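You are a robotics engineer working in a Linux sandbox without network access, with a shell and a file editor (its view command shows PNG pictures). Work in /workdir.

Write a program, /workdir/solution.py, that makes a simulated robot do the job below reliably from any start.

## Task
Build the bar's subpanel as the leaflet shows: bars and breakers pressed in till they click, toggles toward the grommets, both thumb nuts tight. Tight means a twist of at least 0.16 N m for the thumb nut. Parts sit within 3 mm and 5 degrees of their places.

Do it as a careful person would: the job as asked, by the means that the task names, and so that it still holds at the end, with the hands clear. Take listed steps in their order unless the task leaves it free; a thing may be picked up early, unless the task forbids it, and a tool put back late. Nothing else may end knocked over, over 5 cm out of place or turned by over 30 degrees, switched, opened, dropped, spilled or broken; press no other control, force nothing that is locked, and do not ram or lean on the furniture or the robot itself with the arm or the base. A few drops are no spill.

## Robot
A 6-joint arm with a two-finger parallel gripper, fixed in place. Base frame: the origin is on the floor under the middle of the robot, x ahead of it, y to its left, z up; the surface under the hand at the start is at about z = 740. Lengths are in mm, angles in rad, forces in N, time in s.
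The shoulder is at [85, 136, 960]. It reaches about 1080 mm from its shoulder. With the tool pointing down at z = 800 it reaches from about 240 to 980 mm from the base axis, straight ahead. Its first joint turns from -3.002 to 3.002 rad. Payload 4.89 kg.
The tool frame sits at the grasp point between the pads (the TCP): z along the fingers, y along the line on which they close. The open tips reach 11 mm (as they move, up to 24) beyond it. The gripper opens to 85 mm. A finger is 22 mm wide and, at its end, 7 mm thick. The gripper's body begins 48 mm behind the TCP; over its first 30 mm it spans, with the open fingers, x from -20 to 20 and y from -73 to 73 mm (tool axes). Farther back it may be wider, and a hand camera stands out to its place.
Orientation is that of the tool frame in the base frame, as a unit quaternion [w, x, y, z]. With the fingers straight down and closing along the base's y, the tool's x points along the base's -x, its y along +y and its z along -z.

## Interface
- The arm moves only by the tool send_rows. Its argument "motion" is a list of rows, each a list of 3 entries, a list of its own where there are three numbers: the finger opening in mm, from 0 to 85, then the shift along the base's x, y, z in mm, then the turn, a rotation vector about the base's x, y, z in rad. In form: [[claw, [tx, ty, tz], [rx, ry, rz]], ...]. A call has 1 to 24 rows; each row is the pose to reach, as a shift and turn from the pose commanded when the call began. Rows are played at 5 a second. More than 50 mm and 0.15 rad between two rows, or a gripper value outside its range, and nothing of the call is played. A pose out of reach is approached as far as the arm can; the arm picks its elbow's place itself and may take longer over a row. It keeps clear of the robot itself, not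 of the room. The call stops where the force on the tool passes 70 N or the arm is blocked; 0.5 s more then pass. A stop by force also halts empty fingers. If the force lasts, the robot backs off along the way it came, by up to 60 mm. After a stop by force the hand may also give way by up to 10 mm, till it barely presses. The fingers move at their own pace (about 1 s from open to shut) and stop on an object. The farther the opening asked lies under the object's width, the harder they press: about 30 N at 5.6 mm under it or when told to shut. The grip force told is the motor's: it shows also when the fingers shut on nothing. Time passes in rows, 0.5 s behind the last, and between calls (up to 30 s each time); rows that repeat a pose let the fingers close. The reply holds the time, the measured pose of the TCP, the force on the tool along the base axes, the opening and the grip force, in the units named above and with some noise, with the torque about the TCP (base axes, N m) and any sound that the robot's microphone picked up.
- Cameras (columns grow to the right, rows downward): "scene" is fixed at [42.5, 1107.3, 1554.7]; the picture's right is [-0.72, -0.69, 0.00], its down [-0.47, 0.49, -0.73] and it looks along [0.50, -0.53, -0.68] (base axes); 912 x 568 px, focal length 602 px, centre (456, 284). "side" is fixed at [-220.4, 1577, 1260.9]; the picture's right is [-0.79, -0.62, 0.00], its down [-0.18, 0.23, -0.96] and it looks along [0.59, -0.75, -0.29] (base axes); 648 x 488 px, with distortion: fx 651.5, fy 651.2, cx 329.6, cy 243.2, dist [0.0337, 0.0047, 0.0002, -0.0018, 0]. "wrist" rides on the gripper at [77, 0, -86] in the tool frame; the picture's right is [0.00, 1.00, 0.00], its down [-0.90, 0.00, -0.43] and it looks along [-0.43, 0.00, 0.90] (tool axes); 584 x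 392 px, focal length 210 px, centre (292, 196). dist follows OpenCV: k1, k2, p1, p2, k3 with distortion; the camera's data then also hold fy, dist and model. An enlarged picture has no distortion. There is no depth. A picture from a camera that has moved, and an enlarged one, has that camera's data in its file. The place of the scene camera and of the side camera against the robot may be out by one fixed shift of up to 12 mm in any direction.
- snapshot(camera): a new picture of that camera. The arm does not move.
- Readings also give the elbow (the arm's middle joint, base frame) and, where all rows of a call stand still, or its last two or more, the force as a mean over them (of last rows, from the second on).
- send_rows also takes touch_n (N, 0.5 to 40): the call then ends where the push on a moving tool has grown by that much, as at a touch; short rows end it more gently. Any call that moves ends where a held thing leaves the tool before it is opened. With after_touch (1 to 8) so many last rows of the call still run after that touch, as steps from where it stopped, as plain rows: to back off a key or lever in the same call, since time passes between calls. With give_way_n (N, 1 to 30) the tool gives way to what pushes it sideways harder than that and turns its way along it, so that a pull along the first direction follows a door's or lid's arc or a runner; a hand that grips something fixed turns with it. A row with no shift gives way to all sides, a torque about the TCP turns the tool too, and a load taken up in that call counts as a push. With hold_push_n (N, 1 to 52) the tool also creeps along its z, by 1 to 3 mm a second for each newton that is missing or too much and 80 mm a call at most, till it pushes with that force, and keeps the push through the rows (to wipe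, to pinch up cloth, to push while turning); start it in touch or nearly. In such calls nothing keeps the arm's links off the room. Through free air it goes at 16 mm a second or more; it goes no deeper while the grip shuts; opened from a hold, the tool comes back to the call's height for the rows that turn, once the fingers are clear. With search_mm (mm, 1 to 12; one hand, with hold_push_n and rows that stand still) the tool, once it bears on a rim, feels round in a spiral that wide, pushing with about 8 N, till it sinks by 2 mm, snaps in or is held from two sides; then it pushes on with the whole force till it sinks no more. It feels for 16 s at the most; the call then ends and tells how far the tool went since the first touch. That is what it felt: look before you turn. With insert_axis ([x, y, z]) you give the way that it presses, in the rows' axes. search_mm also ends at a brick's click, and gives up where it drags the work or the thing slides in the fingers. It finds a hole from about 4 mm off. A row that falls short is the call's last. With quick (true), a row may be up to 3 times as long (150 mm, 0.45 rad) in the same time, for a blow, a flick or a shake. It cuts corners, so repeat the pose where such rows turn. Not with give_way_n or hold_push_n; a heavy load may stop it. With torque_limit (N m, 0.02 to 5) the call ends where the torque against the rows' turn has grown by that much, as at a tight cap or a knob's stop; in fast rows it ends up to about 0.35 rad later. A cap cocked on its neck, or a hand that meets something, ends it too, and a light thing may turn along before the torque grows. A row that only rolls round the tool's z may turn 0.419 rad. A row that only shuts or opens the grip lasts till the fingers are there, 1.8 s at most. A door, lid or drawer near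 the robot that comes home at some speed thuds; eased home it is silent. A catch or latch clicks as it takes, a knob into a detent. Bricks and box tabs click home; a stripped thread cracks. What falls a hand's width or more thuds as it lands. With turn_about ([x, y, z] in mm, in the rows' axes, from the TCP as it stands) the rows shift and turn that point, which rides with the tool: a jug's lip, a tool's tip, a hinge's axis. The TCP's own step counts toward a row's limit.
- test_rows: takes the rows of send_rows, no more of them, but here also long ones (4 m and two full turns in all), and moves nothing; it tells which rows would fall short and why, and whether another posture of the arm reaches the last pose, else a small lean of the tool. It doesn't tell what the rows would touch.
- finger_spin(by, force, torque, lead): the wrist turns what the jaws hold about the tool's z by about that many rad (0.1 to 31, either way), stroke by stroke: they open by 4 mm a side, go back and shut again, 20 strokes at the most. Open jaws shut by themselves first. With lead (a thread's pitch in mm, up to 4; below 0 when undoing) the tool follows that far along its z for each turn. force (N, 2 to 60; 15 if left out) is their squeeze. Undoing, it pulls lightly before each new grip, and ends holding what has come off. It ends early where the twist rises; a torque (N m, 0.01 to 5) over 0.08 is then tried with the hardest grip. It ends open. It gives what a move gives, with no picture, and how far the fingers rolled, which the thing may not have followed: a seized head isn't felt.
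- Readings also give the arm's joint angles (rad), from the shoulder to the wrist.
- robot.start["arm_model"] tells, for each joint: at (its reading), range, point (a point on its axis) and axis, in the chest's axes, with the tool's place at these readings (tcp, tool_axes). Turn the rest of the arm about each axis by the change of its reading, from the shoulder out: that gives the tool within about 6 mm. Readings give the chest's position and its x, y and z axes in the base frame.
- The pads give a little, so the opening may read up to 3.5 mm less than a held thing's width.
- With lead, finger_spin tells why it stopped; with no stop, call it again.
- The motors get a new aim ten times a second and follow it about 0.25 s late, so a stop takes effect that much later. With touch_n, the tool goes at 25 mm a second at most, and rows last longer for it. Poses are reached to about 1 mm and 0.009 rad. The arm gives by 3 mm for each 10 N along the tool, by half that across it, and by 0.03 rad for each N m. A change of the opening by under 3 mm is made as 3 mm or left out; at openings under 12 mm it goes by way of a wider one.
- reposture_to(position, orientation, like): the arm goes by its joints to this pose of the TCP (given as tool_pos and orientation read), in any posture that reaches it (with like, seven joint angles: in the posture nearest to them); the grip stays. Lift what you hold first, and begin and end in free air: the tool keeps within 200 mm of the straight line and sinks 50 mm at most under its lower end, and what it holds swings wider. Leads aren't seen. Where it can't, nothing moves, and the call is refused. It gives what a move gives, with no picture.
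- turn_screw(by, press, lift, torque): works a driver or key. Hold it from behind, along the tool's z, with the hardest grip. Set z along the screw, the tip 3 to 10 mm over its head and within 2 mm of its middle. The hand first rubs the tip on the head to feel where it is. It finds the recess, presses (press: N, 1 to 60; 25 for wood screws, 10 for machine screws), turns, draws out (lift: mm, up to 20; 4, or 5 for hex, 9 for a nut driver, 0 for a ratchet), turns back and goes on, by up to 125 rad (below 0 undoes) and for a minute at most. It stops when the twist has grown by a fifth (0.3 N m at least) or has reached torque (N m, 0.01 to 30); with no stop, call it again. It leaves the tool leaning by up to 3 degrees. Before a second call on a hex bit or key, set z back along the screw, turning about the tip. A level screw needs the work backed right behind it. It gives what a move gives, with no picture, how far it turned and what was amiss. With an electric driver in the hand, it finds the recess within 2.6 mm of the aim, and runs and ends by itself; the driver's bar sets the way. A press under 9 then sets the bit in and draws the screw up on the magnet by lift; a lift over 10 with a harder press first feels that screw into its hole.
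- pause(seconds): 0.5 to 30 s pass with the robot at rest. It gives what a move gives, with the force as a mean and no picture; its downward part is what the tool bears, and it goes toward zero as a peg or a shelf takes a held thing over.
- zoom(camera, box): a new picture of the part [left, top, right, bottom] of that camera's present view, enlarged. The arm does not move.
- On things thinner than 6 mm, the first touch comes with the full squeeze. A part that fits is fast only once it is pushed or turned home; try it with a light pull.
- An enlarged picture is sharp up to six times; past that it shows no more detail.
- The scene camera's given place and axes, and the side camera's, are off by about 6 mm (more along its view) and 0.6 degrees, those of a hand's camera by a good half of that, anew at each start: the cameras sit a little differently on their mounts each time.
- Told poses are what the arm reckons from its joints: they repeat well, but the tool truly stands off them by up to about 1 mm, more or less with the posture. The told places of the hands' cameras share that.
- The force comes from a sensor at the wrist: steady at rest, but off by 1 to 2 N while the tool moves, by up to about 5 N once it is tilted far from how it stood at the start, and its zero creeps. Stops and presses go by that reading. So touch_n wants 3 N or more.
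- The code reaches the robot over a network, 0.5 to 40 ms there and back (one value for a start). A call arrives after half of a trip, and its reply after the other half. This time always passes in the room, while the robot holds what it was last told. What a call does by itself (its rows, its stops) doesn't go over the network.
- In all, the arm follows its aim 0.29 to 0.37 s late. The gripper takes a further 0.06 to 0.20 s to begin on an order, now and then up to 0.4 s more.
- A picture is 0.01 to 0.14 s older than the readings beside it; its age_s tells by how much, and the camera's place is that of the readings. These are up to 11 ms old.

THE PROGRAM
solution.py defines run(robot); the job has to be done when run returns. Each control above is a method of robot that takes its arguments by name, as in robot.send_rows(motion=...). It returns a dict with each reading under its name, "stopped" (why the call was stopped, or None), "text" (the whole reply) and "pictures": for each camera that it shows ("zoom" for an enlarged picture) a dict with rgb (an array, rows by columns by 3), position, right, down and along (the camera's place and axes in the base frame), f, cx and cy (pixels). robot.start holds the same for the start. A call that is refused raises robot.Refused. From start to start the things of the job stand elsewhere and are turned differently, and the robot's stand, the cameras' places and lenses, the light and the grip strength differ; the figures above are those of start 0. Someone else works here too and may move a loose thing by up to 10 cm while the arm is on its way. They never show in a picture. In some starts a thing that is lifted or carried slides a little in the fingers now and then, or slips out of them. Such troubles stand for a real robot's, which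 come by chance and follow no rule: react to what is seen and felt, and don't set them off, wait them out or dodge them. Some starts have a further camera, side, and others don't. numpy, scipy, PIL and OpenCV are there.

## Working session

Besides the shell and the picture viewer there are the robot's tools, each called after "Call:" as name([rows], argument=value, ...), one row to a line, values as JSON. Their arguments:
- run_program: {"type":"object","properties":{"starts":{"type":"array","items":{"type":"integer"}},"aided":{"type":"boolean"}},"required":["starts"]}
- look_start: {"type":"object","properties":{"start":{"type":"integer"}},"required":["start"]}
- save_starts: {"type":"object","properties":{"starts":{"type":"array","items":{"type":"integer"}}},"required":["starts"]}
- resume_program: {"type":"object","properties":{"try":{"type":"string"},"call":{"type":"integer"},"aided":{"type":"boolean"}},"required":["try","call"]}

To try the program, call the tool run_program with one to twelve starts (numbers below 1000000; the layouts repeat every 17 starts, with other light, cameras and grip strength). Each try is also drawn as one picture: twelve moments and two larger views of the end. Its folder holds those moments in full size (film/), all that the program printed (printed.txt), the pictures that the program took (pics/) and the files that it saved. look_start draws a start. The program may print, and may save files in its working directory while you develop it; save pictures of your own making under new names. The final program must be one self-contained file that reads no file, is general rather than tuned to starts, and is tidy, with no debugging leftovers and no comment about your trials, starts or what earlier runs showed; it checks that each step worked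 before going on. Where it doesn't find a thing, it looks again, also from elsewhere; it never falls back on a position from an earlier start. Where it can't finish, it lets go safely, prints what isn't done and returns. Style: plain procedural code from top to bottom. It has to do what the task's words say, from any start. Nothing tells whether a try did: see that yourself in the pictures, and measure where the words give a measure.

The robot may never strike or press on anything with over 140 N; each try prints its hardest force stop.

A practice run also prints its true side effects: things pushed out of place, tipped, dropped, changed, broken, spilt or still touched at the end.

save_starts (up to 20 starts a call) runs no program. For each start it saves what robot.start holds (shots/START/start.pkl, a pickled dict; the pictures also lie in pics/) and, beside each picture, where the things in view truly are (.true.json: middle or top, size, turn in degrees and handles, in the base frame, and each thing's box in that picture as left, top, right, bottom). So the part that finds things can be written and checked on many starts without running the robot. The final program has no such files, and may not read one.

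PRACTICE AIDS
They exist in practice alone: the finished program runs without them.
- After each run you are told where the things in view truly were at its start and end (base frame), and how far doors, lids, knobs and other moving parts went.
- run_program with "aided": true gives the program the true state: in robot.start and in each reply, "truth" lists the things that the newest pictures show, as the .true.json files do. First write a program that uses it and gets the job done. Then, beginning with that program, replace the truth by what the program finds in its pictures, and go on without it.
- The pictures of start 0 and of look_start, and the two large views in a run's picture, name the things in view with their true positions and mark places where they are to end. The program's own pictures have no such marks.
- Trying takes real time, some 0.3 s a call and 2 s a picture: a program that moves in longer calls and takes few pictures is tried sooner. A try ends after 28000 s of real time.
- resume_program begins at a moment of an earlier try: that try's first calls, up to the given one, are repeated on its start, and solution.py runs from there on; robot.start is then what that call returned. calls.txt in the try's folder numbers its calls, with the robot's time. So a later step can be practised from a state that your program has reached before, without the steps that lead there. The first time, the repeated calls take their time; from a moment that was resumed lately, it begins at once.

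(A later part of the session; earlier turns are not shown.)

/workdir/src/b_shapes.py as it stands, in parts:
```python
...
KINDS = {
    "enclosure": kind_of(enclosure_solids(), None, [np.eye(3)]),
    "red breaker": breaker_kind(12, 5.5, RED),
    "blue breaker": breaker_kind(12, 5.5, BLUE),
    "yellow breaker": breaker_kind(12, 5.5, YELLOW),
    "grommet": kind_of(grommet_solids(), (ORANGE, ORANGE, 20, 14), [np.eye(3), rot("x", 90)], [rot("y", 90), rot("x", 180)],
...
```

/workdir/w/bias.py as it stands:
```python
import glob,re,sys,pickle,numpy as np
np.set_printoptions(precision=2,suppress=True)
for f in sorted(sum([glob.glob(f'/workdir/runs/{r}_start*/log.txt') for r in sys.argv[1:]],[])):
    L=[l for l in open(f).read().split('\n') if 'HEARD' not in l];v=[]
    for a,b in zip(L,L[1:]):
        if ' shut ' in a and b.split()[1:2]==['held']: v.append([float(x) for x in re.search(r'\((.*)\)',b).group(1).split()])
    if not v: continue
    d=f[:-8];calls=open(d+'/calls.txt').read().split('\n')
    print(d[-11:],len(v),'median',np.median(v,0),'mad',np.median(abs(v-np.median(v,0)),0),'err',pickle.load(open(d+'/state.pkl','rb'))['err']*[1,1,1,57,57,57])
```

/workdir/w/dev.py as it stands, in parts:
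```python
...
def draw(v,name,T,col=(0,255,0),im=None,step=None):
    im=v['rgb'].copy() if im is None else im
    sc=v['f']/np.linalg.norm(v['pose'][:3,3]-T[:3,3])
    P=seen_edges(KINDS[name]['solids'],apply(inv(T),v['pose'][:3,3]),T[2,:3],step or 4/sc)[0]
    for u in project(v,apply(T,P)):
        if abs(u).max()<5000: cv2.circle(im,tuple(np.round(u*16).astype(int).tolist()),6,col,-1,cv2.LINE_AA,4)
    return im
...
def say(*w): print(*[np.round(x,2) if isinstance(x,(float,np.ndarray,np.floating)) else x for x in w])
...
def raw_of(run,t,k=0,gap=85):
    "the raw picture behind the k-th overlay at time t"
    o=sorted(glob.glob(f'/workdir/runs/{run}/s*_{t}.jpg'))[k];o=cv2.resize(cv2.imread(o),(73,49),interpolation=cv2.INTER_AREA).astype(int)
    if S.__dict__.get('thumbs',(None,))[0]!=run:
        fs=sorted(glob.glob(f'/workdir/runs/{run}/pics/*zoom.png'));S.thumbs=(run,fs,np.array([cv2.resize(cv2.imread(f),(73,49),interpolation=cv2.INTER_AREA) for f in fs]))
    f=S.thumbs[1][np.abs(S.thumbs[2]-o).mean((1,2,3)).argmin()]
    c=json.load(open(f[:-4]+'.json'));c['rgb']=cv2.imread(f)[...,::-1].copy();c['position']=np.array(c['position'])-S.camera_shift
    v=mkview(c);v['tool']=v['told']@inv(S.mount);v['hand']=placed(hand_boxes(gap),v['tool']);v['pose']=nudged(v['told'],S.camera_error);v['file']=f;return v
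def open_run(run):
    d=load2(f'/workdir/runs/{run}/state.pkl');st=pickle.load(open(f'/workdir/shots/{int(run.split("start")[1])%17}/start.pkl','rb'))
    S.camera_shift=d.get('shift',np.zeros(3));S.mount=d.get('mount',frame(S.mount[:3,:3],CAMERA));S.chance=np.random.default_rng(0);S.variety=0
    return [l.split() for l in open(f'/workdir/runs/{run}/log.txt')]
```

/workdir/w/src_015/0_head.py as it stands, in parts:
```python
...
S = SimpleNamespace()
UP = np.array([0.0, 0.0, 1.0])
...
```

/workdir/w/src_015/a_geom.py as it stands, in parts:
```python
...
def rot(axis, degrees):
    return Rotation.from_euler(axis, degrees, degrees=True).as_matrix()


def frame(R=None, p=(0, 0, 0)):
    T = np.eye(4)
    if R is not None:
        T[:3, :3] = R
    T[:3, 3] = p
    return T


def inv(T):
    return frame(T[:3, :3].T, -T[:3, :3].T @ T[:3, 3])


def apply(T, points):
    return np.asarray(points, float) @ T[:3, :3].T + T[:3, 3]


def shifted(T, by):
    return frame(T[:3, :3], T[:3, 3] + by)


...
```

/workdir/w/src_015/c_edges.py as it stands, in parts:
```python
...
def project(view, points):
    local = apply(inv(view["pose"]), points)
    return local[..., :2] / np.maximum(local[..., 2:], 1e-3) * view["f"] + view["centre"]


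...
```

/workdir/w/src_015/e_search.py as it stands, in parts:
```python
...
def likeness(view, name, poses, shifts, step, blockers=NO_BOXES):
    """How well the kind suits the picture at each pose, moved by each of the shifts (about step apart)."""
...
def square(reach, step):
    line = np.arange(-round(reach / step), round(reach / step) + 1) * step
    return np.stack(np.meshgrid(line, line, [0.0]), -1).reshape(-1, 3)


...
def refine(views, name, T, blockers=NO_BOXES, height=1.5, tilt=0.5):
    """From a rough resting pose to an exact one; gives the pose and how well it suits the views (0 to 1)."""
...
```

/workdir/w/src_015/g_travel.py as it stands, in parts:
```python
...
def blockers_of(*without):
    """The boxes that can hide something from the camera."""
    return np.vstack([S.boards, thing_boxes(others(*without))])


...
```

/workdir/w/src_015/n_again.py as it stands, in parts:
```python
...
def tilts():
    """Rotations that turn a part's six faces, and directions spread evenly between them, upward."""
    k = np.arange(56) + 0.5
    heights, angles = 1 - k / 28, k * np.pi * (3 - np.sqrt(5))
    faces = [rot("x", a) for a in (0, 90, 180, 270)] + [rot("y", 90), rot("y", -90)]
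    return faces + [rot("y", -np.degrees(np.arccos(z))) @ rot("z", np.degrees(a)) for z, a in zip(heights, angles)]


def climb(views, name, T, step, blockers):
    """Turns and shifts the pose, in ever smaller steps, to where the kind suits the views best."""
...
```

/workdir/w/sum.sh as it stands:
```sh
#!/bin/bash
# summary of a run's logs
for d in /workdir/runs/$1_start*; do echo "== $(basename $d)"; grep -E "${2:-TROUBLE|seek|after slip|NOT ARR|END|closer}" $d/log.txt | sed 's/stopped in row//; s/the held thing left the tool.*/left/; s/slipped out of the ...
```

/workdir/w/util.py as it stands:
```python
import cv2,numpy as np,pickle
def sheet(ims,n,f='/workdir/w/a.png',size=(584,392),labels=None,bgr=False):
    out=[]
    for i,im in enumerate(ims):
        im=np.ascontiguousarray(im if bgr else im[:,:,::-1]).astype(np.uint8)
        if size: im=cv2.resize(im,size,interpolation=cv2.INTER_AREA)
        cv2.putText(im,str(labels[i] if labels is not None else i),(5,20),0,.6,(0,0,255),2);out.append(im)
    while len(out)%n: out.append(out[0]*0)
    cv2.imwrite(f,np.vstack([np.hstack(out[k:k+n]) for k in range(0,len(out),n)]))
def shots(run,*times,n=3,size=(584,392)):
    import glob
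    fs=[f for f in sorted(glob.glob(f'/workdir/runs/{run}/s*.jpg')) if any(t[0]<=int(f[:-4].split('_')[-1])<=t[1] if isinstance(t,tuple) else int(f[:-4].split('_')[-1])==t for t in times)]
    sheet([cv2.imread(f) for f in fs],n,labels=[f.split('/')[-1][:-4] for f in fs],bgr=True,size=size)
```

Call:
run_program(starts=[60,55,53,66,52,57,59,62])

```text
start 60: the program ran to its end; ended at 1553 s after 700 calls; force stops 0; side effects: none; picture: runs/016_start60/film.png
truly, at the start (base frame, mm): cable grommet middle [764.0, -124.0, 755.0], turned -42.0 degrees; cable grommet middle [973.0, -106.0, 755.0], turned 59.0 degrees; subpanel cover middle [1083.0, 186.0, 762.0], turned 114.0 degrees; main breaker middle [733.0, -30.0, 765.0], turned -167.0 degrees; red breaker middle [649.0, -93.0, 752.0], turned 27.0 degrees; blue breaker middle [764.0, -232.0, 752.0], turned 58.0 degrees; yellow breaker middle [596.0, -202.0, 752.0], turned 98.0 degrees; blue breaker middle [736.0, -357.0, 752.0], turned 138.0 degrees; red breaker middle [605.0, -27.0, 752.0], turned -30.0 degrees; neutral bar middle [781.0, 134.0, 746.0], turned 121.0 degrees; ground bar middle [670.0, 45.0, 746.0], turned 38.0 degrees; thumb nut middle [858.0, 154.0, 751.0], turned -44.0 degrees; thumb nut middle [669.0, -272.0, 751.0], turned 99.0 degrees; black plug middle [486.0, -250.0, 746.0], turned -135.0 degrees; yellow plug middle [454.0, -331.0, 746.0], turned -135.0 degrees
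truly, at the end (base frame, mm): cable grommet middle [892.0, 63.0, 781.0], turned -134.0 degrees; cable grommet middle [821.0, -8.0, 781.0], turned -135.0 degrees; subpanel cover middle [912.0, -29.0, 806.0], turned 45.0 degrees; main breaker middle [957.0, 17.0, 786.0], turned -135.0 degrees; red breaker middle [930.0, -10.0, 786.0], turned -135.0 degrees; blue breaker middle [912.0, -28.0, 786.0], turned -135.0 degrees; yellow breaker middle [894.0, -46.0, 786.0], turned -135.0 degrees; blue breaker middle [876.0, -64.0, 786.0], turned -135.0 degrees; red breaker middle [858.0, -82.0, 786.0], turned -135.0 degrees; neutral bar middle [990.0, -35.0, 783.0], turned -135.0 degrees; ground bar middle [919.0, -106.0, 783.0], turned 45.0 degrees; thumb nut middle [984.0, 44.0, 815.0], turned -78.0 degrees; thumb nut middle [840.0, -100.0, 815.0], turned -154.0 degrees; subpanel leaflet middle [1049.0, -210.0, 873.0], turned -135.0 degrees; cover rest middle [1095.0, 139.0, 746.0], turned -151.0 degrees; green plug middle [657.0, -407.0, 746.0], turned -135.0 degrees
The subpanel is built.

start 55: the program ran to its end; ended at 1635 s after 718 calls; force stops 0; side effects: none; picture: runs/016_start55/film.png
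truly, at the start (base frame, mm): cable grommet middle [533.0, -402.0, 755.0], turned 76.0 degrees; cable grommet middle [468.0, -372.0, 755.0], turned 26.0 degrees; subpanel cover middle [845.0, -140.0, 762.0], turned -15.0 degrees; main breaker middle [706.0, -554.0, 765.0], turned 38.0 degrees; red breaker middle [588.0, -555.0, 752.0], turned 75.0 degrees; blue breaker middle [410.0, -454.0, 752.0], turned -70.0 degrees; yellow breaker middle [588.0, -348.0, 752.0], turned -124.0 degrees; blue breaker middle [461.0, -574.0, 752.0], turned 55.0 degrees; red breaker middle [639.0, -658.0, 752.0], turned 127.0 degrees; neutral bar middle [603.0, -472.0, 746.0], turned 148.0 degrees; ground bar middle [670.0, -221.0, 746.0], turned 41.0 degrees; thumb nut middle [774.0, -519.0, 750.0], turned -96.0 degrees; thumb nut middle [689.0, -300.0, 751.0], turned -176.0 degrees; cover rest middle [885.0, -125.0, 746.0], turned -128.0 degrees
truly, at the end (base frame, mm): cable grommet middle [680.0, -362.0, 781.0], turned 45.0 degrees; cable grommet middle [751.0, -291.0, 781.0], turned -135.0 degrees; subpanel cover middle [772.0, -382.0, 806.0], turned -135.0 degrees; main breaker middle [816.0, -337.0, 786.0], turned -135.0 degrees; red breaker middle [789.0, -364.0, 786.0], turned -135.0 degrees; blue breaker middle [771.0, -382.0, 786.0], turned -135.0 degrees; yellow breaker middle [753.0, -400.0, 786.0], turned -135.0 degrees; blue breaker middle [735.0, -418.0, 786.0], turned -135.0 degrees; red breaker middle [717.0, -436.0, 786.0], turned -135.0 degrees; neutral bar middle [849.0, -389.0, 783.0], turned 45.0 degrees; ground bar middle [778.0, -460.0, 783.0], turned -135.0 degrees; thumb nut middle [699.0, -454.0, 815.0], turned 10.0 degrees; thumb nut middle [843.0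, -310.0, 815.0], turned -155.0 degrees; subpanel leaflet middle [936.0, -547.0, 873.0], turned -135.0 degrees; green plug middle [515.0, -760.0, 746.0], turned -135.0 degrees; cover rest middle [885.0, -125.0, 746.0], turned -128.0 degrees
The subpanel is built.

start 53: the program ran to its end; ended at 1705 s after 774 calls; force stops 0; side effects: none; picture: runs/016_start53/film.png
truly, at the start (base frame, mm): cable grommet middle [516.0, -484.0, 755.0], turned -25.0 degrees; cable grommet middle [714.0, -519.0, 755.0], turned -30.0 degrees; subpanel cover middle [853.0, -568.0, 762.0], turned -89.0 degrees; main breaker middle [379.0, -409.0, 765.0], turned 154.0 degrees; red breaker middle [324.0, -570.0, 752.0], turned 29.0 degrees; blue breaker middle [256.0, -428.0, 752.0], turned -81.0 degrees; yellow breaker middle [463.0, -639.0, 752.0], turned 43.0 degrees; blue breaker middle [289.0, -758.0, 752.0], turned 77.0 degrees; red breaker middle [431.0, -528.0, 752.0], turned -130.0 degrees; neutral bar middle [658.0, -477.0, 746.0], turned 5.0 degrees; ground bar middle [496.0, -714.0, 746.0], turned 162.0 degrees; thumb nut middle [728.0, -421.0, 751.0], turned -177.0 degrees; thumb nut middle [563.0, -422.0, 751.0], turned 87.0 degrees; yellow plug middle [87.0, -505.0, 746.0], turned -180.0 degrees; black plug middle [167.0, -470.0, 746.0], turned -180.0 degrees; red plug middle [67.0, -675.0, 746.0], turned -180.0 degrees
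truly, at the end (base frame, mm): cable grommet middle [675.0, -537.0, 781.0], turned 0.0 degrees; cable grommet middle [575.0, -537.0, 781.0], turned -1.0 degrees; subpanel cover middle [625.0, -616.0, 806.0], turned 180.0 degrees; main breaker middle [689.0, -615.0, 786.0], turned -180.0 degrees; red breaker middle [549.0, -615.0, 786.0], turned 180.0 degrees; blue breaker middle [574.0, -615.0, 786.0], turned -180.0 degrees; yellow breaker middle [600.0, -615.0, 786.0], turned -180.0 degrees; blue breaker middle [625.0, -615.0, 786.0], turned -180.0 degrees; red breaker middle [650.0, -615.0, 786.0], turned -180.0 degrees; neutral bar middle [675.0, -675.0, 783.0], turned 180.0 degrees; thumb nut middle [727.0, -615.0, 815.0], turned 10.0 degrees; thumb nut middle [523.0, -615.0, 815.0], turned -122.0 degrees; subpanel leaflet middle [622.0, -849.0, 873.0], turned 179.0 degrees; green plug middle [177.0, -702.0, 746.0], turned 180.0 degrees; cover rest middle [892.0, -522.0, 746.0], turned 171.0 degrees; black plug middle [167.0, -470.0, 746.0], turned -180.0 degrees
The subpanel is built.

start 66: the program ran to its end; ended at 500 s after 199 calls; force stops 0; side effects: none; picture: runs/016_start66/film.png
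truly, at the start (base frame, mm): cable grommet middle [807.0, -99.0, 755.0], turned -26.0 degrees; cable grommet middle [904.0, -103.0, 755.0], turned 178.0 degrees; subpanel cover middle [1069.0, 262.0, 762.0], turned -71.0 degrees; main breaker middle [679.0, -147.0, 765.0], turned -30.0 degrees; red breaker middle [622.0, -191.0, 774.0], turned 44.0 degrees; blue breaker middle [791.0, 115.0, 752.0], turned 174.0 degrees; yellow breaker middle [778.0, -260.0, 752.0], turned -42.0 degrees; blue breaker middle [726.0, -23.0, 752.0], turned 29.0 degrees; red breaker middle [586.0, -6.0, 752.0], turned 59.0 degrees; neutral bar middle [716.0, 166.0, 746.0], turned -25.0 degrees; ground bar middle [701.0, 71.0, 746.0], turned -131.0 degrees; thumb nut middle [572.0, -101.0, 751.0], turned -68.0 degrees; thumb nut middle [857.0, 240.0, 751.0], turned 33.0 degrees; black plug middle [486.0, -179.0, 746.0], turned -135.0 degrees; yellow plug middle [454.0, -260.0, 746.0], turned -135.0 degrees; red plug middle [560.0, -395.0, 746.0], turned -135.0 degrees
truly, at the end (base frame, mm): cable grommet middle [807.0, -99.0, 755.0], turned -26.0 degrees; cable grommet middle [904.0, -103.0, 755.0], turned 178.0 degrees; subpanel cover middle [1069.0, 262.0, 762.0], turned -71.0 degrees; main breaker middle [679.0, -147.0, 765.0], turned -30.0 degrees; red breaker middle [622.0, -191.0, 774.0], turned 44.0 degrees; blue breaker middle [791.0, 115.0, 752.0], turned 174.0 degrees; yellow breaker middle [778.0, -260.0, 752.0], turned -42.0 degrees; blue breaker middle [726.0, -23.0, 752.0], turned 29.0 degrees; red breaker middle [586.0, -6.0, 752.0], turned 59.0 degrees; neutral bar middle [967.0, 37.0, 766.0], turned -135.0 degrees; ground bar middle [701.0, 71.0, 746.0],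 turned -131.0 degrees; thumb nut middle [572.0, -101.0, 751.0], turned -68.0 degrees; thumb nut middle [857.0, 240.0, 751.0], turned 33.0 degrees; subpanel leaflet middle [1077.0, -122.0, 873.0], turned -135.0 degrees; cover rest middle [1085.0, 240.0, 746.0], turned -140.0 degrees
Stopped: there is no room to take the bar
Not done: bar, bar, main breaker, red breaker, blue breaker, yellow breaker, blue breaker, red breaker, grommet, grommet, cover, thumb nut, thumb nut

start 52: the program ran to its end; ended at 1687 s after 726 calls; force stops 0; side effects: none; picture: runs/016_start52/film.png
truly, at the start (base frame, mm): cable grommet middle [784.0, -332.0, 755.0], turned -77.0 degrees; cable grommet middle [731.0, -337.0, 755.0], turned 72.0 degrees; subpanel cover middle [881.0, -455.0, 762.0], turned -175.0 degrees; main breaker middle [472.0, -408.0, 765.0], turned -75.0 degrees; red breaker middle [348.0, -475.0, 752.0], turned 100.0 degrees; blue breaker middle [442.0, -533.0, 774.0], turned -163.0 degrees; yellow breaker middle [283.0, -640.0, 752.0], turned -5.0 degrees; blue breaker middle [363.0, -649.0, 752.0], turned -144.0 degrees; red breaker middle [623.0, -409.0, 752.0], turned 118.0 degrees; neutral bar middle [457.0, -659.0, 746.0], turned 133.0 degrees; ground bar middle [720.0, -408.0, 746.0], turned 109.0 degrees; thumb nut middle [384.0, -555.0, 751.0], turned 76.0 degrees; thumb nut middle [223.0, -470.0, 751.0], turned -166.0 degrees; red plug middle [67.0, -625.0, 746.0], turned -180.0 degrees; yellow plug middle [87.0, -455.0, 746.0], turned -180.0 degrees; blue plug middle [122.0, -679.0, 746.0], turned -180.0 degrees
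truly, at the end (base frame, mm): cable grommet middle [574.0, -486.0, 781.0], turned -1.0 degrees; cable grommet middle [675.0, -486.0, 781.0], turned 0.0 degrees; subpanel cover middle [625.0, -565.0, 806.0], turned 180.0 degrees; main breaker middle [689.0, -565.0, 786.0], turned 180.0 degrees; red breaker middle [650.0, -565.0, 786.0], turned -180.0 degrees; blue breaker middle [625.0, -565.0, 786.0], turned -180.0 degrees; yellow breaker middle [600.0, -565.0, 786.0], turned -180.0 degrees; blue breaker middle [574.0, -565.0, 786.0], turned 180.0 degrees; red breaker middle [549.0, -565.0, 786.0], turned -180.0 degrees; ground bar middle [575.0, -625.0, 783.0], turned 0.0 degrees; thumb nut middle [523.0, -565.0, 815.0], turned -170.0 degrees; thumb nut middle [727.0, -565.0, 815.0], turned 26.0 degrees; subpanel leaflet middle [625.0, -799.0, 873.0], turned 180.0 degrees; green plug middle [177.0, -652.0, 746.0], turned 180.0 degrees; black plug middle [167.0, -420.0, 746.0], turned -180.0 degrees; cover rest middle [887.0, -438.0, 746.0], turned -178.0 degrees
The subpanel is built.

start 57: the program ran to its end; ended at 2054 s after 869 calls; force stops 0; side effects: none; picture: runs/016_start57/film.png
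truly, at the start (base frame, mm): cable grommet middle [705.0, -311.0, 755.0], turned -16.0 degrees; cable grommet middle [658.0, -411.0, 755.0], turned -135.0 degrees; subpanel cover middle [941.0, -433.0, 762.0], turned -100.0 degrees; main breaker middle [485.0, -341.0, 765.0], turned 110.0 degrees; red breaker middle [340.0, -701.0, 752.0], turned -93.0 degrees; blue breaker middle [475.0, -527.0, 752.0], turned -134.0 degrees; yellow breaker middle [353.0, -582.0, 752.0], turned -41.0 degrees; blue breaker middle [369.0, -487.0, 752.0], turned 41.0 degrees; red breaker middle [306.0, -338.0, 752.0], turned 158.0 degrees; neutral bar middle [570.0, -310.0, 746.0], turned -54.0 degrees; ground bar middle [771.0, -346.0, 746.0], turned 52.0 degrees; thumb nut middle [562.0, -396.0, 751.0], turned 8.0 degrees; thumb nut middle [393.0, -389.0, 751.0], turned 137.0 degrees
truly, at the end (base frame, mm): cable grommet middle [725.0, -437.0, 781.0], turned -180.0 degrees; cable grommet middle [625.0, -437.0, 781.0], turned -1.0 degrees; subpanel cover middle [675.0, -515.0, 806.0], turned 0.0 degrees; main breaker middle [738.0, -515.0, 786.0], turned -180.0 degrees; red breaker middle [599.0, -515.0, 786.0], turned 180.0 degrees; blue breaker middle [624.0, -515.0, 786.0], turned 180.0 degrees; yellow breaker middle [649.0, -515.0, 786.0], turned -180.0 degrees; blue breaker middle [675.0, -515.0, 786.0], turned 180.0 degrees; red breaker middle [700.0, -515.0, 786.0], turned -180.0 degrees; neutral bar middle [725.0, -575.0, 783.0], turned -180.0 degrees; ground bar middle [625.0, -575.0, 783.0], turned 0.0 degrees; thumb nut middle [573.0, -515.0, 815.0], turned -155.0 degrees; thumb nut middle [777.0, -515.0, 815.0], turned -43.0 degrees; subpanel leaflet middle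 [700.0, -702.0, 873.0], turned -176.0 degrees; green plug middle [227.0, -602.0, 746.0], turned 180.0 degrees; black plug middle [217.0, -370.0, 746.0], turned 180.0 degrees
The subpanel is built.

start 59: the program ran to its end; ended at 1544 s after 688 calls; force stops 0; side effects: none; picture: runs/016_start59/film.png
truly, at the start (base frame, mm): cable grommet middle [748.0, 42.0, 755.0], turned 104.0 degrees; cable grommet middle [545.0, -146.0, 755.0], turned -136.0 degrees; subpanel cover middle [919.0, 123.0, 762.0], turned -43.0 degrees; main breaker middle [620.0, -181.0, 765.0], turned 131.0 degrees; red breaker middle [629.0, -404.0, 752.0], turned -133.0 degrees; blue breaker middle [653.0, -53.0, 752.0], turned -172.0 degrees; yellow breaker middle [757.0, -513.0, 752.0], turned 7.0 degrees; blue breaker middle [778.0, -30.0, 752.0], turned 164.0 degrees; red breaker middle [711.0, -311.0, 752.0], turned -178.0 degrees; neutral bar middle [577.0, -264.0, 746.0], turned -28.0 degrees; ground bar middle [699.0, 6.0, 746.0], turned -16.0 degrees; thumb nut middle [508.0, -201.0, 751.0], turned -118.0 degrees; thumb nut middle [534.0, -348.0, 751.0], turned -142.0 degrees
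truly, at the end (base frame, mm): cable grommet middle [822.0, -78.0, 781.0], turned -135.0 degrees; cable grommet middle [751.0, -149.0, 781.0], turned -134.0 degrees; subpanel cover middle [842.0, -170.0, 806.0], turned 45.0 degrees; main breaker middle [886.0, -124.0, 786.0], turned -135.0 degrees; red breaker middle [859.0, -151.0, 786.0], turned -135.0 degrees; blue breaker middle [842.0, -169.0, 786.0], turned -135.0 degrees; yellow breaker middle [824.0, -187.0, 786.0], turned -135.0 degrees; blue breaker middle [806.0, -205.0, 786.0], turned -135.0 degrees; red breaker middle [788.0, -223.0, 786.0], turned -135.0 degrees; neutral bar middle [919.0, -176.0, 783.0], turned 45.0 degrees; ground bar middle [849.0, -247.0, 783.0], turned 45.0 degrees; thumb nut middle [769.0, -242.0, 815.0], turned -157.0 degrees; thumb nut middle [914.0, -97.0, 815.0], turned -49.0 degrees; subpanel leaflet middle [995.0, -302.0, 873.0], turned -127.0 degrees; green plug middle [586.0, -548.0, 746.0], turned -135.0 degrees; cover rest middle [898.0, 98.0, 746.0], turned -133.0 degrees
The subpanel is built.

start 62: the program ran to its end; ended at 1553 s after 695 calls; force stops 0; side effects: none; picture: runs/016_start62/film.png
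truly, at the start (base frame, mm): cable grommet middle [760.0, -342.0, 755.0], turned -156.0 degrees; cable grommet middle [766.0, -467.0, 755.0], turned 15.0 degrees; subpanel cover middle [896.0, -409.0, 762.0], turned -82.0 degrees; main breaker middle [392.0, -316.0, 765.0], turned -2.0 degrees; red breaker middle [369.0, -510.0, 752.0], turned 121.0 degrees; blue breaker middle [264.0, -541.0, 752.0], turned -171.0 degrees; yellow breaker middle [287.0, -342.0, 752.0], turned -164.0 degrees; blue breaker middle [451.0, -406.0, 752.0], turned -50.0 degrees; red breaker middle [332.0, -655.0, 752.0], turned -58.0 degrees; neutral bar middle [541.0, -341.0, 746.0], turned -75.0 degrees; ground bar middle [688.0, -315.0, 746.0], turned -179.0 degrees; thumb nut middle [491.0, -592.0, 750.0], turned -89.0 degrees; thumb nut middle [708.0, -379.0, 751.0], turned 64.0 degrees
truly, at the end (base frame, mm): cable grommet middle [575.0, -437.0, 781.0], turned 0.0 degrees; cable grommet middle [675.0, -437.0, 781.0], turned -179.0 degrees; subpanel cover middle [626.0, -515.0, 806.0], turned 0.0 degrees; main breaker middle [688.0, -515.0, 786.0], turned -180.0 degrees; red breaker middle [650.0, -515.0, 786.0], turned 180.0 degrees; blue breaker middle [574.0, -515.0, 786.0], turned 180.0 degrees; yellow breaker middle [600.0, -515.0, 786.0], turned -180.0 degrees; blue breaker middle [625.0, -515.0, 786.0], turned -180.0 degrees; red breaker middle [549.0, -515.0, 786.0], turned 180.0 degrees; neutral bar middle [675.0, -575.0, 783.0], turned 0.0 degrees; ground bar middle [575.0, -575.0, 783.0], turned 0.0 degrees; thumb nut middle [727.0, -515.0, 815.0], turned 169.0 degrees; thumb nut middle [523.0, -515.0, 815.0], turned 36.0 degrees; subpanel leaflet middle [651.0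, -737.0, 873.0], turned 180.0 degrees; green plug middle [177.0, -602.0, 746.0], turned 180.0 degrees; black plug middle [167.0, -370.0, 746.0], turned -180.0 degrees
The subpanel is built.
```

```bash
cd /workdir; w/sum.sh 016 "TROUBLE|seek|after slip|NOT ARR|END|TWIN|closely|narrow" 150 | awk '!/no room/ || c++<2'; python3 w/bias.py 016
```

```text
== 016_start52
124s closely 7 (0 0 0.2 -0 -0 -0) (-0.19 -2.93 0.94 0.06 -0.07 -0.03) (0.25 -4.05 1.08 -0.09 -0.12 -0.04)
288s TROUBLE the bar has shifted too far in the fingers (665.4 -344 837.5) (-40.99 -221.41 97.19) gap 54 None
1687s END 13 MB 467 cpu 86.65
== 016_start53
116s closely 7 (-0 0 0.2 -0 0 0) (-0.26 -0.1 0.6 -0.13 -0.08 -0.04) (0.15 -1.24 0.51 -0.28 -0.13 -0.07)
181s TROUBLE the bar met something before it reached the bench (640.3 -445 774.2) (-14.52 -169.62 33.95) gap 54  14: the arm was blocked (forearm 
1034s take grommet 31.2 0.81 (0.8 0.4 -0 -0 0 0.4) lean 15.25 narrow
1705s END 13 MB 439 cpu 95.14
== 016_start55
126s closely 7 (-0.1 0.1 0.5 0 0 0) (-1.45 3.85 5.47 -0.2 -0.16 -0.06) (-0.65 4.47 5.31 -0.14 -0.25 -0.11)
1336s take thumb nut 33 0.83 (0.1 -0.5 -0 0 -0.1 -0.2) lean 14.88 narrow
1635s END 13 MB 439 cpu 90.47
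== 016_start57
138s closely 7 (-0.2 -0.2 -0.1 -0 0 -0) (-1.09 -2.32 -2.08 0.1 -0.11 -0.05) (-0.3 -2.36 -1.66 0.12 -0.21 -0.1)
289s TROUBLE the fingers missed the bar (771 -345.7 765.7) (-95.94 -168.81 25.96) gap 28.1 None
313s seek bar ()
360s seek bar ((0.68 (831.33 -392.36 746.15)))
427s TROUBLE the bar SLIP (615.4 -321.8 835.5) (59.65 -192.89 95.74) gap 31.2  5: left
429s after slip 0 22.6 (-0.64 -0.97 1.29)
452s seek bar ()
495s seek bar ((0.61 (616.12 -320.8 745.42)) (0.48 (729.39 -566.96 810.54)))
522s TWIN (-0 1 -0) (0 1 0)
1066s TROUBLE the red breaker met something over its place (594.7 -515.4 879) (80.58 0.69 139.24) gap 43.9  6: the force on the tool changed 
1378s TROUBLE the thumb nut SLIP (365.2 -538.4 845.3) (310.1 23.42 105.5) gap 0  4: left
1380s after slip 0 24.1 (-1.52 -1.47 0.24)
1408s seek thumb nut ((0.7 (363.72 -538.32 755.2)) (0.65 (364.33 -537.85 754.53)) (0.64 (364.37 -538 754.6)))
1713s TROUBLE the thumb nut SLIP (557.8 -522.8 881.1) (117.49 8.05 141.33) gap 0  8: left
1714s after slip 0 22.9 (-0.78 -1.81 0.88)
1738s seek thumb nut ((0.69 (509.03 -548.86 755.82)) (0.66 (508.24 -549.4 754.31)) (0.66 (508.26 -549.36 754.33)))
1774s TROUBLE the thumb nut SLIP (509.4 -549.7 861.2) (165.91 34.89 121.42) gap 0  5: left
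1775s after slip 0 24.3 (-1.62 -1.44 0.04)
1801s seek thumb nut ((0.72 (504.66 -544.33 755.01)) (0.66 (504.59 -544.38 754.76)) (0.65 (504.56 -544.32 754.76)))
2054s END 13 MB 545 cpu 252.38
== 016_start59
124s closely 7 (-0 0.1 -0 0 0 0) (-1.04 -0.54 1.95 -0.02 -0.06 -0.01) (-0.72 -0.24 1.98 0.02 -0.09 -0)
1544s END 13 MB 441 cpu 78.46
== 016_start60
126s closely 7 (0.1 -0 0.1 0 0 0) (0.44 -0.31 -3.15 0.07 0.12 0.05) (0.67 -1 -2.96 -0.01 0.1 0.03)
851s take grommet 31.2 0.59 (1.1 -1.3 0 0 0 -0.6) lean 1.17 narrow
1553s END 13 MB 474 cpu 88.99
== 016_start62
126s closely 7 (0.1 -0.1 -0.1 -0 -0 -0) (1.94 4.05 1.1 -0.24 0.26 0.1) (1.42 3.94 1.49 -0.24 0.32 0.16)
1553s END 13 MB 461 cpu 84.24
== 016_start66
125s closely 7 (-0.2 -0 0.4 -0 0 0) (0.72 1.25 -5.32 -0 0.02 -0.01) (-0.03 0.35 -5.96 -0.14 0.11 0.02)
187s TROUBLE the bar SLIP (978.4 43.2 839.6) (-47.56 46.92 99.19) gap 10.4  17: left
188s after slip 0 33.6 (-0.38 0.25 0.55)
199s seek bar ()
236s seek bar ((0.53 (972.91 37.64 749.19)))
236s TROUBLE there is no room to take the bar (898.1 90.4 1040.6) (-24.32 -43.34 300.16) gap 0 None
277s TROUBLE there is no room to take the bar (940.6 70.5 1041.4) (-40.2 0.83 300.97) gap 0 None
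500s END 0 MB 487 cpu 232.95
016_start52 24 median [-0.35  0.    0.35  0.    0.    0.  ] mad [0.35 0.2  0.35 0.1  0.3  0.1 ] err [ 0.25 -4.05  1.08 -0.09 -0.12 -0.04]
016_start53 28 median [-0.2  0.   0.3  0.   0.1  0. ] mad [0.3 0.2 0.4 0.1 0.3 0.1] err [ 0.15 -1.24  0.51 -0.28 -0.13 -0.07]
016_start55 27 median [-0.2 -0.2  0.5  0.   0.   0. ] mad [0.3 0.3 0.4 0.1 0.3 0.1] err [-0.65  4.47  5.31 -0.14 -0.25 -0.11]
016_start57 27 median [-0.2 -0.2  0.5  0.   0.   0. ] mad [0.4 0.2 0.5 0.1 0.4 0.1] err [-0.3  -2.36 -1.66  0.12 -0.21 -0.1 ]
016_start59 24 median [-0.25  0.25  0.4   0.    0.05  0.  ] mad [0.35 0.25 0.2  0.1  0.15 0.1 ] err [-0.72 -0.24  1.98  0.02 -0.09 -0.  ]
016_start60 26 median [-0.35 -0.05  0.55  0.05  0.1  -0.1 ] mad [0.5  0.3  0.25 0.05 0.35 0.1 ] err [ 0.67 -1.   -2.96 -0.01  0.1   0.03]
016_start62 25 median [-0.1  0.3  0.5  0.   0.1 -0.1] mad [0.2 0.4 0.3 0.1 0.3 0.1] err [ 1.42  3.94  1.49 -0.24  0.32  0.16]
016_start66 1 median [-0.2 -0.2 -0.3  0.  -1.8  0. ] mad [0. 0. 0. 0. 0. 0.] err [-0.03  0.35 -5.96 -0.14  0.11  0.02]
```

```bash
cd /workdir && grep -v "recheck\|HEARD" runs/016_start66/log.txt | sed -n '12,45p' | cut -c1-170
```

```text
146s shut 54 42.9 (-0.35 -0.46 0.2)
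154s held 0.88 (-0.2 -0.2 -0.3 -0 -1.8 0)
161s down True -0.86 (-1.3 0.5 4.3) 54
168s take bar 53.6 0.71 (-0.1 0.7 -0.1 -0 -0 -0.3) lean 7.71 
175s shut 54 42.4 (0.14 -0.11 -0.42)
187s TROUBLE the bar slipped out of the fingers (978.4 43.2 839.6) (-47.56 46.92 99.19) gap 10.4 stopped in row 17: the held thing left the tool;
188s after slip 0 33.6 (-0.38 0.25 0.55)
199s seek bar ()
236s seek bar ((0.53 (972.91 37.64 749.19)))
236s TROUBLE there is no room to take the bar (898.1 90.4 1040.6) (-24.32 -43.34 300.16) gap 0 None
277s TROUBLE there is no room to take the bar (940.6 70.5 1041.4) (-40.2 0.83 300.97) gap 0 None
302s TROUBLE there is no room to take the bar (940.4 71.2 1040.9) (-40.55 0.19 300.47) gap 0 None
328s TROUBLE there is no room to take the bar (940.3 70.1 1040.9) (-39.7 0.89 300.47) gap 0 None
353s TROUBLE there is no room to take the bar (940.4 70.7 1040.2) (-40.2 0.54 299.77) gap 0 None
378s TROUBLE there is no room to take the bar (940.3 71.1 1040.6) (-40.41 0.19 300.17) gap 0 None
402s TROUBLE there is no room to take the bar (940.7 70.9 1040.4) (-40.55 0.61 299.97) gap 0 None
429s TROUBLE there is no room to take the bar (940.8 71 1041.2) (-40.69 0.61 300.77) gap 0 None
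455s TROUBLE there is no room to take the bar (939.9 70.8 1040.9) (-39.91 0.12 300.47) gap 0 None
481s TROUBLE there is no room to take the bar (940.4 70.8 1040.6) (-40.27 0.47 300.17) gap 0 None
500s END 0 MB 487 cpu 232.95
```

```bash
cd /workdir && grep -B4 -A4 "was blocked" runs/016_start53/log.txt | cut -c1-220; grep -n "blocked" runs/016_start53/*.txt | cut -c1-300 | head; cd w; python3 - <<'E'
from util import *
shots('016_start66',199,236,n=3)
E
```

```text
157s take bar 53.6 0.78 (-0.3 -0 -0 0 0 -0.2) lean 45.09 
165s shut 54 25.4 (-0.45 0.02 1.77)
172s held 0.94 (0.5 0 2 0 5.6 -0)
181s down True 8.32 (0.6 -1.1 0.6) 54
181s TROUBLE the bar met something before it reached the bench (640.3 -445 774.2) (-14.52 -169.62 33.95) gap 54 stopped in row 14: the arm was blocked (forearm 
190s held 0.99 (-0.8 -0.6 -0.7 0 -1.5 0)
198s down True -0.55 (-0.4 -0.4 1.8) 54
226s recheck grommet 0.83
226s recheck grommet 0.8
runs/016_start53/log.txt:19:181s TROUBLE the bar met something before it reached the bench (640.3 -445 774.2) (-14.52 -169.62 33.95) gap 54 stopped in row 14: the arm was blocked (forearm 
```

View /workdir/w/a.png

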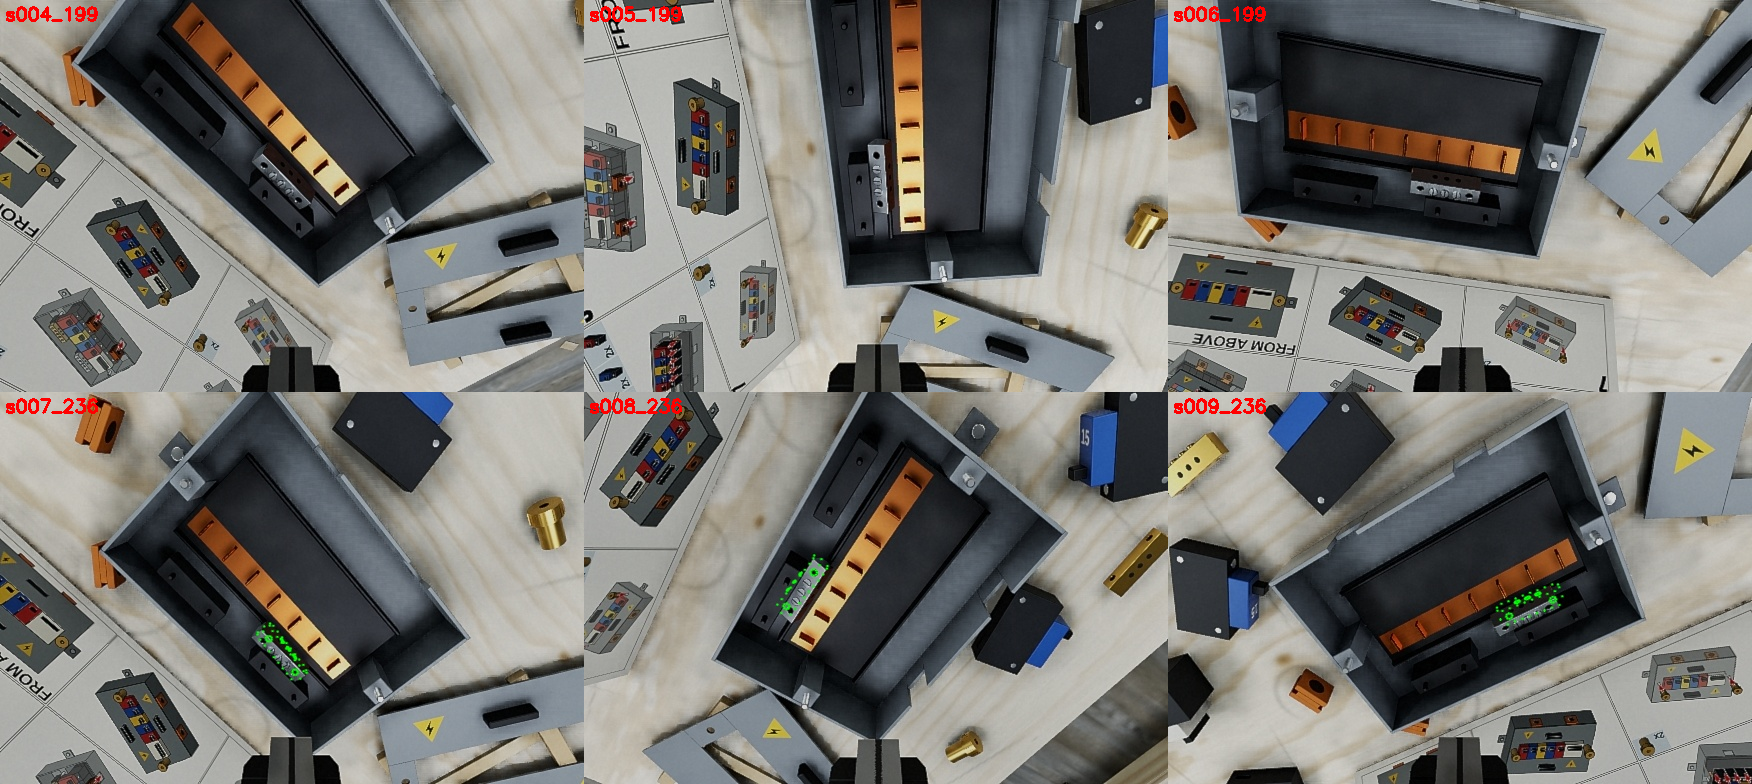

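```bash
cd /workdir/w && cat > t18.py <<'E'
from dev import *
L=open_run('016_start66');S.things=[t for t in S.things if t is not [x for x in S.things if x['kind']=='bar'][0]]
V=[raw_of('016_start66',236,k,0) for k in range(3)];B=blockers_of();name='bar';kind=KINDS[name]
def volume(views,name,centre,reach,height,step):
    kind=KINDS[name]
    shifts=np.vstack([square(reach,step)+z*UP for z in np.arange(-height,height+1,step)])
    poses=[frame(rot('z',a)@R,centre)@frame(None,-kind['middle']) for R in tilts() for a in range(0,360,15)]
    sc=np.prod([likeness(v,name,poses,shifts,step) for v in views],0)**(1/len(views))
    best=sc.max(1);return [(best[k],shifted(poses[k],shifts[sc[k].argmax()])) for k in np.argsort(-best)[:14]]
t0=time.time()
H=volume(V,name,np.array([973,37.6,765.]),12,24,4);print(time.time()-t0)
R=[]
for s,T in H:
    T1=climb(V,name,T,4,B);T2,q=refine(V,name,T1,B,6,10);R.append((q,T2))
    say(s,apply(T,kind['middle']),T[2,:3],'->',q,apply(T2,kind['middle']),T2[2,:3])
print(time.time()-t0)
T=max(R,key=lambda r:r[0])[1];print(apply(inv(S.box['pose']),apply(T,kind['middle'])))
ims=[]
for v in V:
    u=project(v,apply(T,kind['middle'])).astype(int);ims+=[im[u[1]-60:u[1]+60,u[0]-60:u[0]+60] for im in (v['rgb'],draw(v,name,T))]
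sheet(ims,6,size=(280,280))
E
OMP_NUM_THREADS=1 python3 t18.py
```

```text
6.642026901245117
0.48 [969.   37.6 777. ] [-0.38 -0.16 -0.91] -> 0.46 [968.79  32.62 772.97] [-0.2  -0.38 -0.9 ]
0.48 [969.   37.6 777. ] [-0.67  0.11 -0.73] -> 0.44 [967.11  32.75 774.56] [-0.44  0.12 -0.89]
0.48 [965.   37.6 773. ] [ 0.46 -0.16 -0.88] -> 0.46 [965.76  38.93 769.41] [ 0.46 -0.27 -0.85]
0.47 [969.   33.6 765. ] [ 0.06 -0.18 -0.98] -> 0.53 [970.51  33.52 764.66] [-0.12 -0.3  -0.95]
0.47 [965.   33.6 781. ] [ 0.46 -0.16 -0.88] -> 0.43 [968.24  34.4  776.02] [ 0.52 -0.39 -0.76]
0.47 [969.   33.6 765. ] [ 0.  0. -1.] -> 0.51 [970.05  33.25 765.05] [ 0.    0.27 -0.96]
0.47 [965.   37.6 785. ] [ 0.13  0.29 -0.95] -> 0.48 [968.65  32.78 773.04] [ 0.21  0.36 -0.91]
0.46 [977.   45.6 769. ] [-0.38 -0.16 -0.91] -> 0.43 [974.14  40.39 770.42] [-0.21  0.12 -0.97]
0.46 [965.   29.6 777. ] [ 0.  0. -1.] -> 0.41 [962.82  30.97 785.48] [-0.2   0.14 -0.97]
0.46 [965.   37.6 761. ] [ 0.13  0.29 -0.95] -> 0.66 [966.4   36.89 764.22] [ 0.    0.36 -0.93]
0.46 [969.   33.6 769. ] [-0.26  0.48 -0.84] -> 0.41 [968.21  33.51 773.22] [-0.42  0.18 -0.89]
0.46 [969.   33.6 769. ] [ 0.54  0.35 -0.77] -> 0.51 [970.98  33.98 765.46] [ 0.14  0.29 -0.95]
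0.45 [969.   37.6 777. ] [-0.64 -0.07  0.77] -> 0.43 [968.47  34.57 774.68] [-0.51 -0.13  0.85]
0.45 [965.   37.6 777. ] [-0.67  0.11 -0.73] -> 0.49 [968.9   35.27 775.69] [-0.44 -0.35 -0.83]
20.28175401687622
[-34.63  42.88  23.81]
peak MB 174 cpu 21
```

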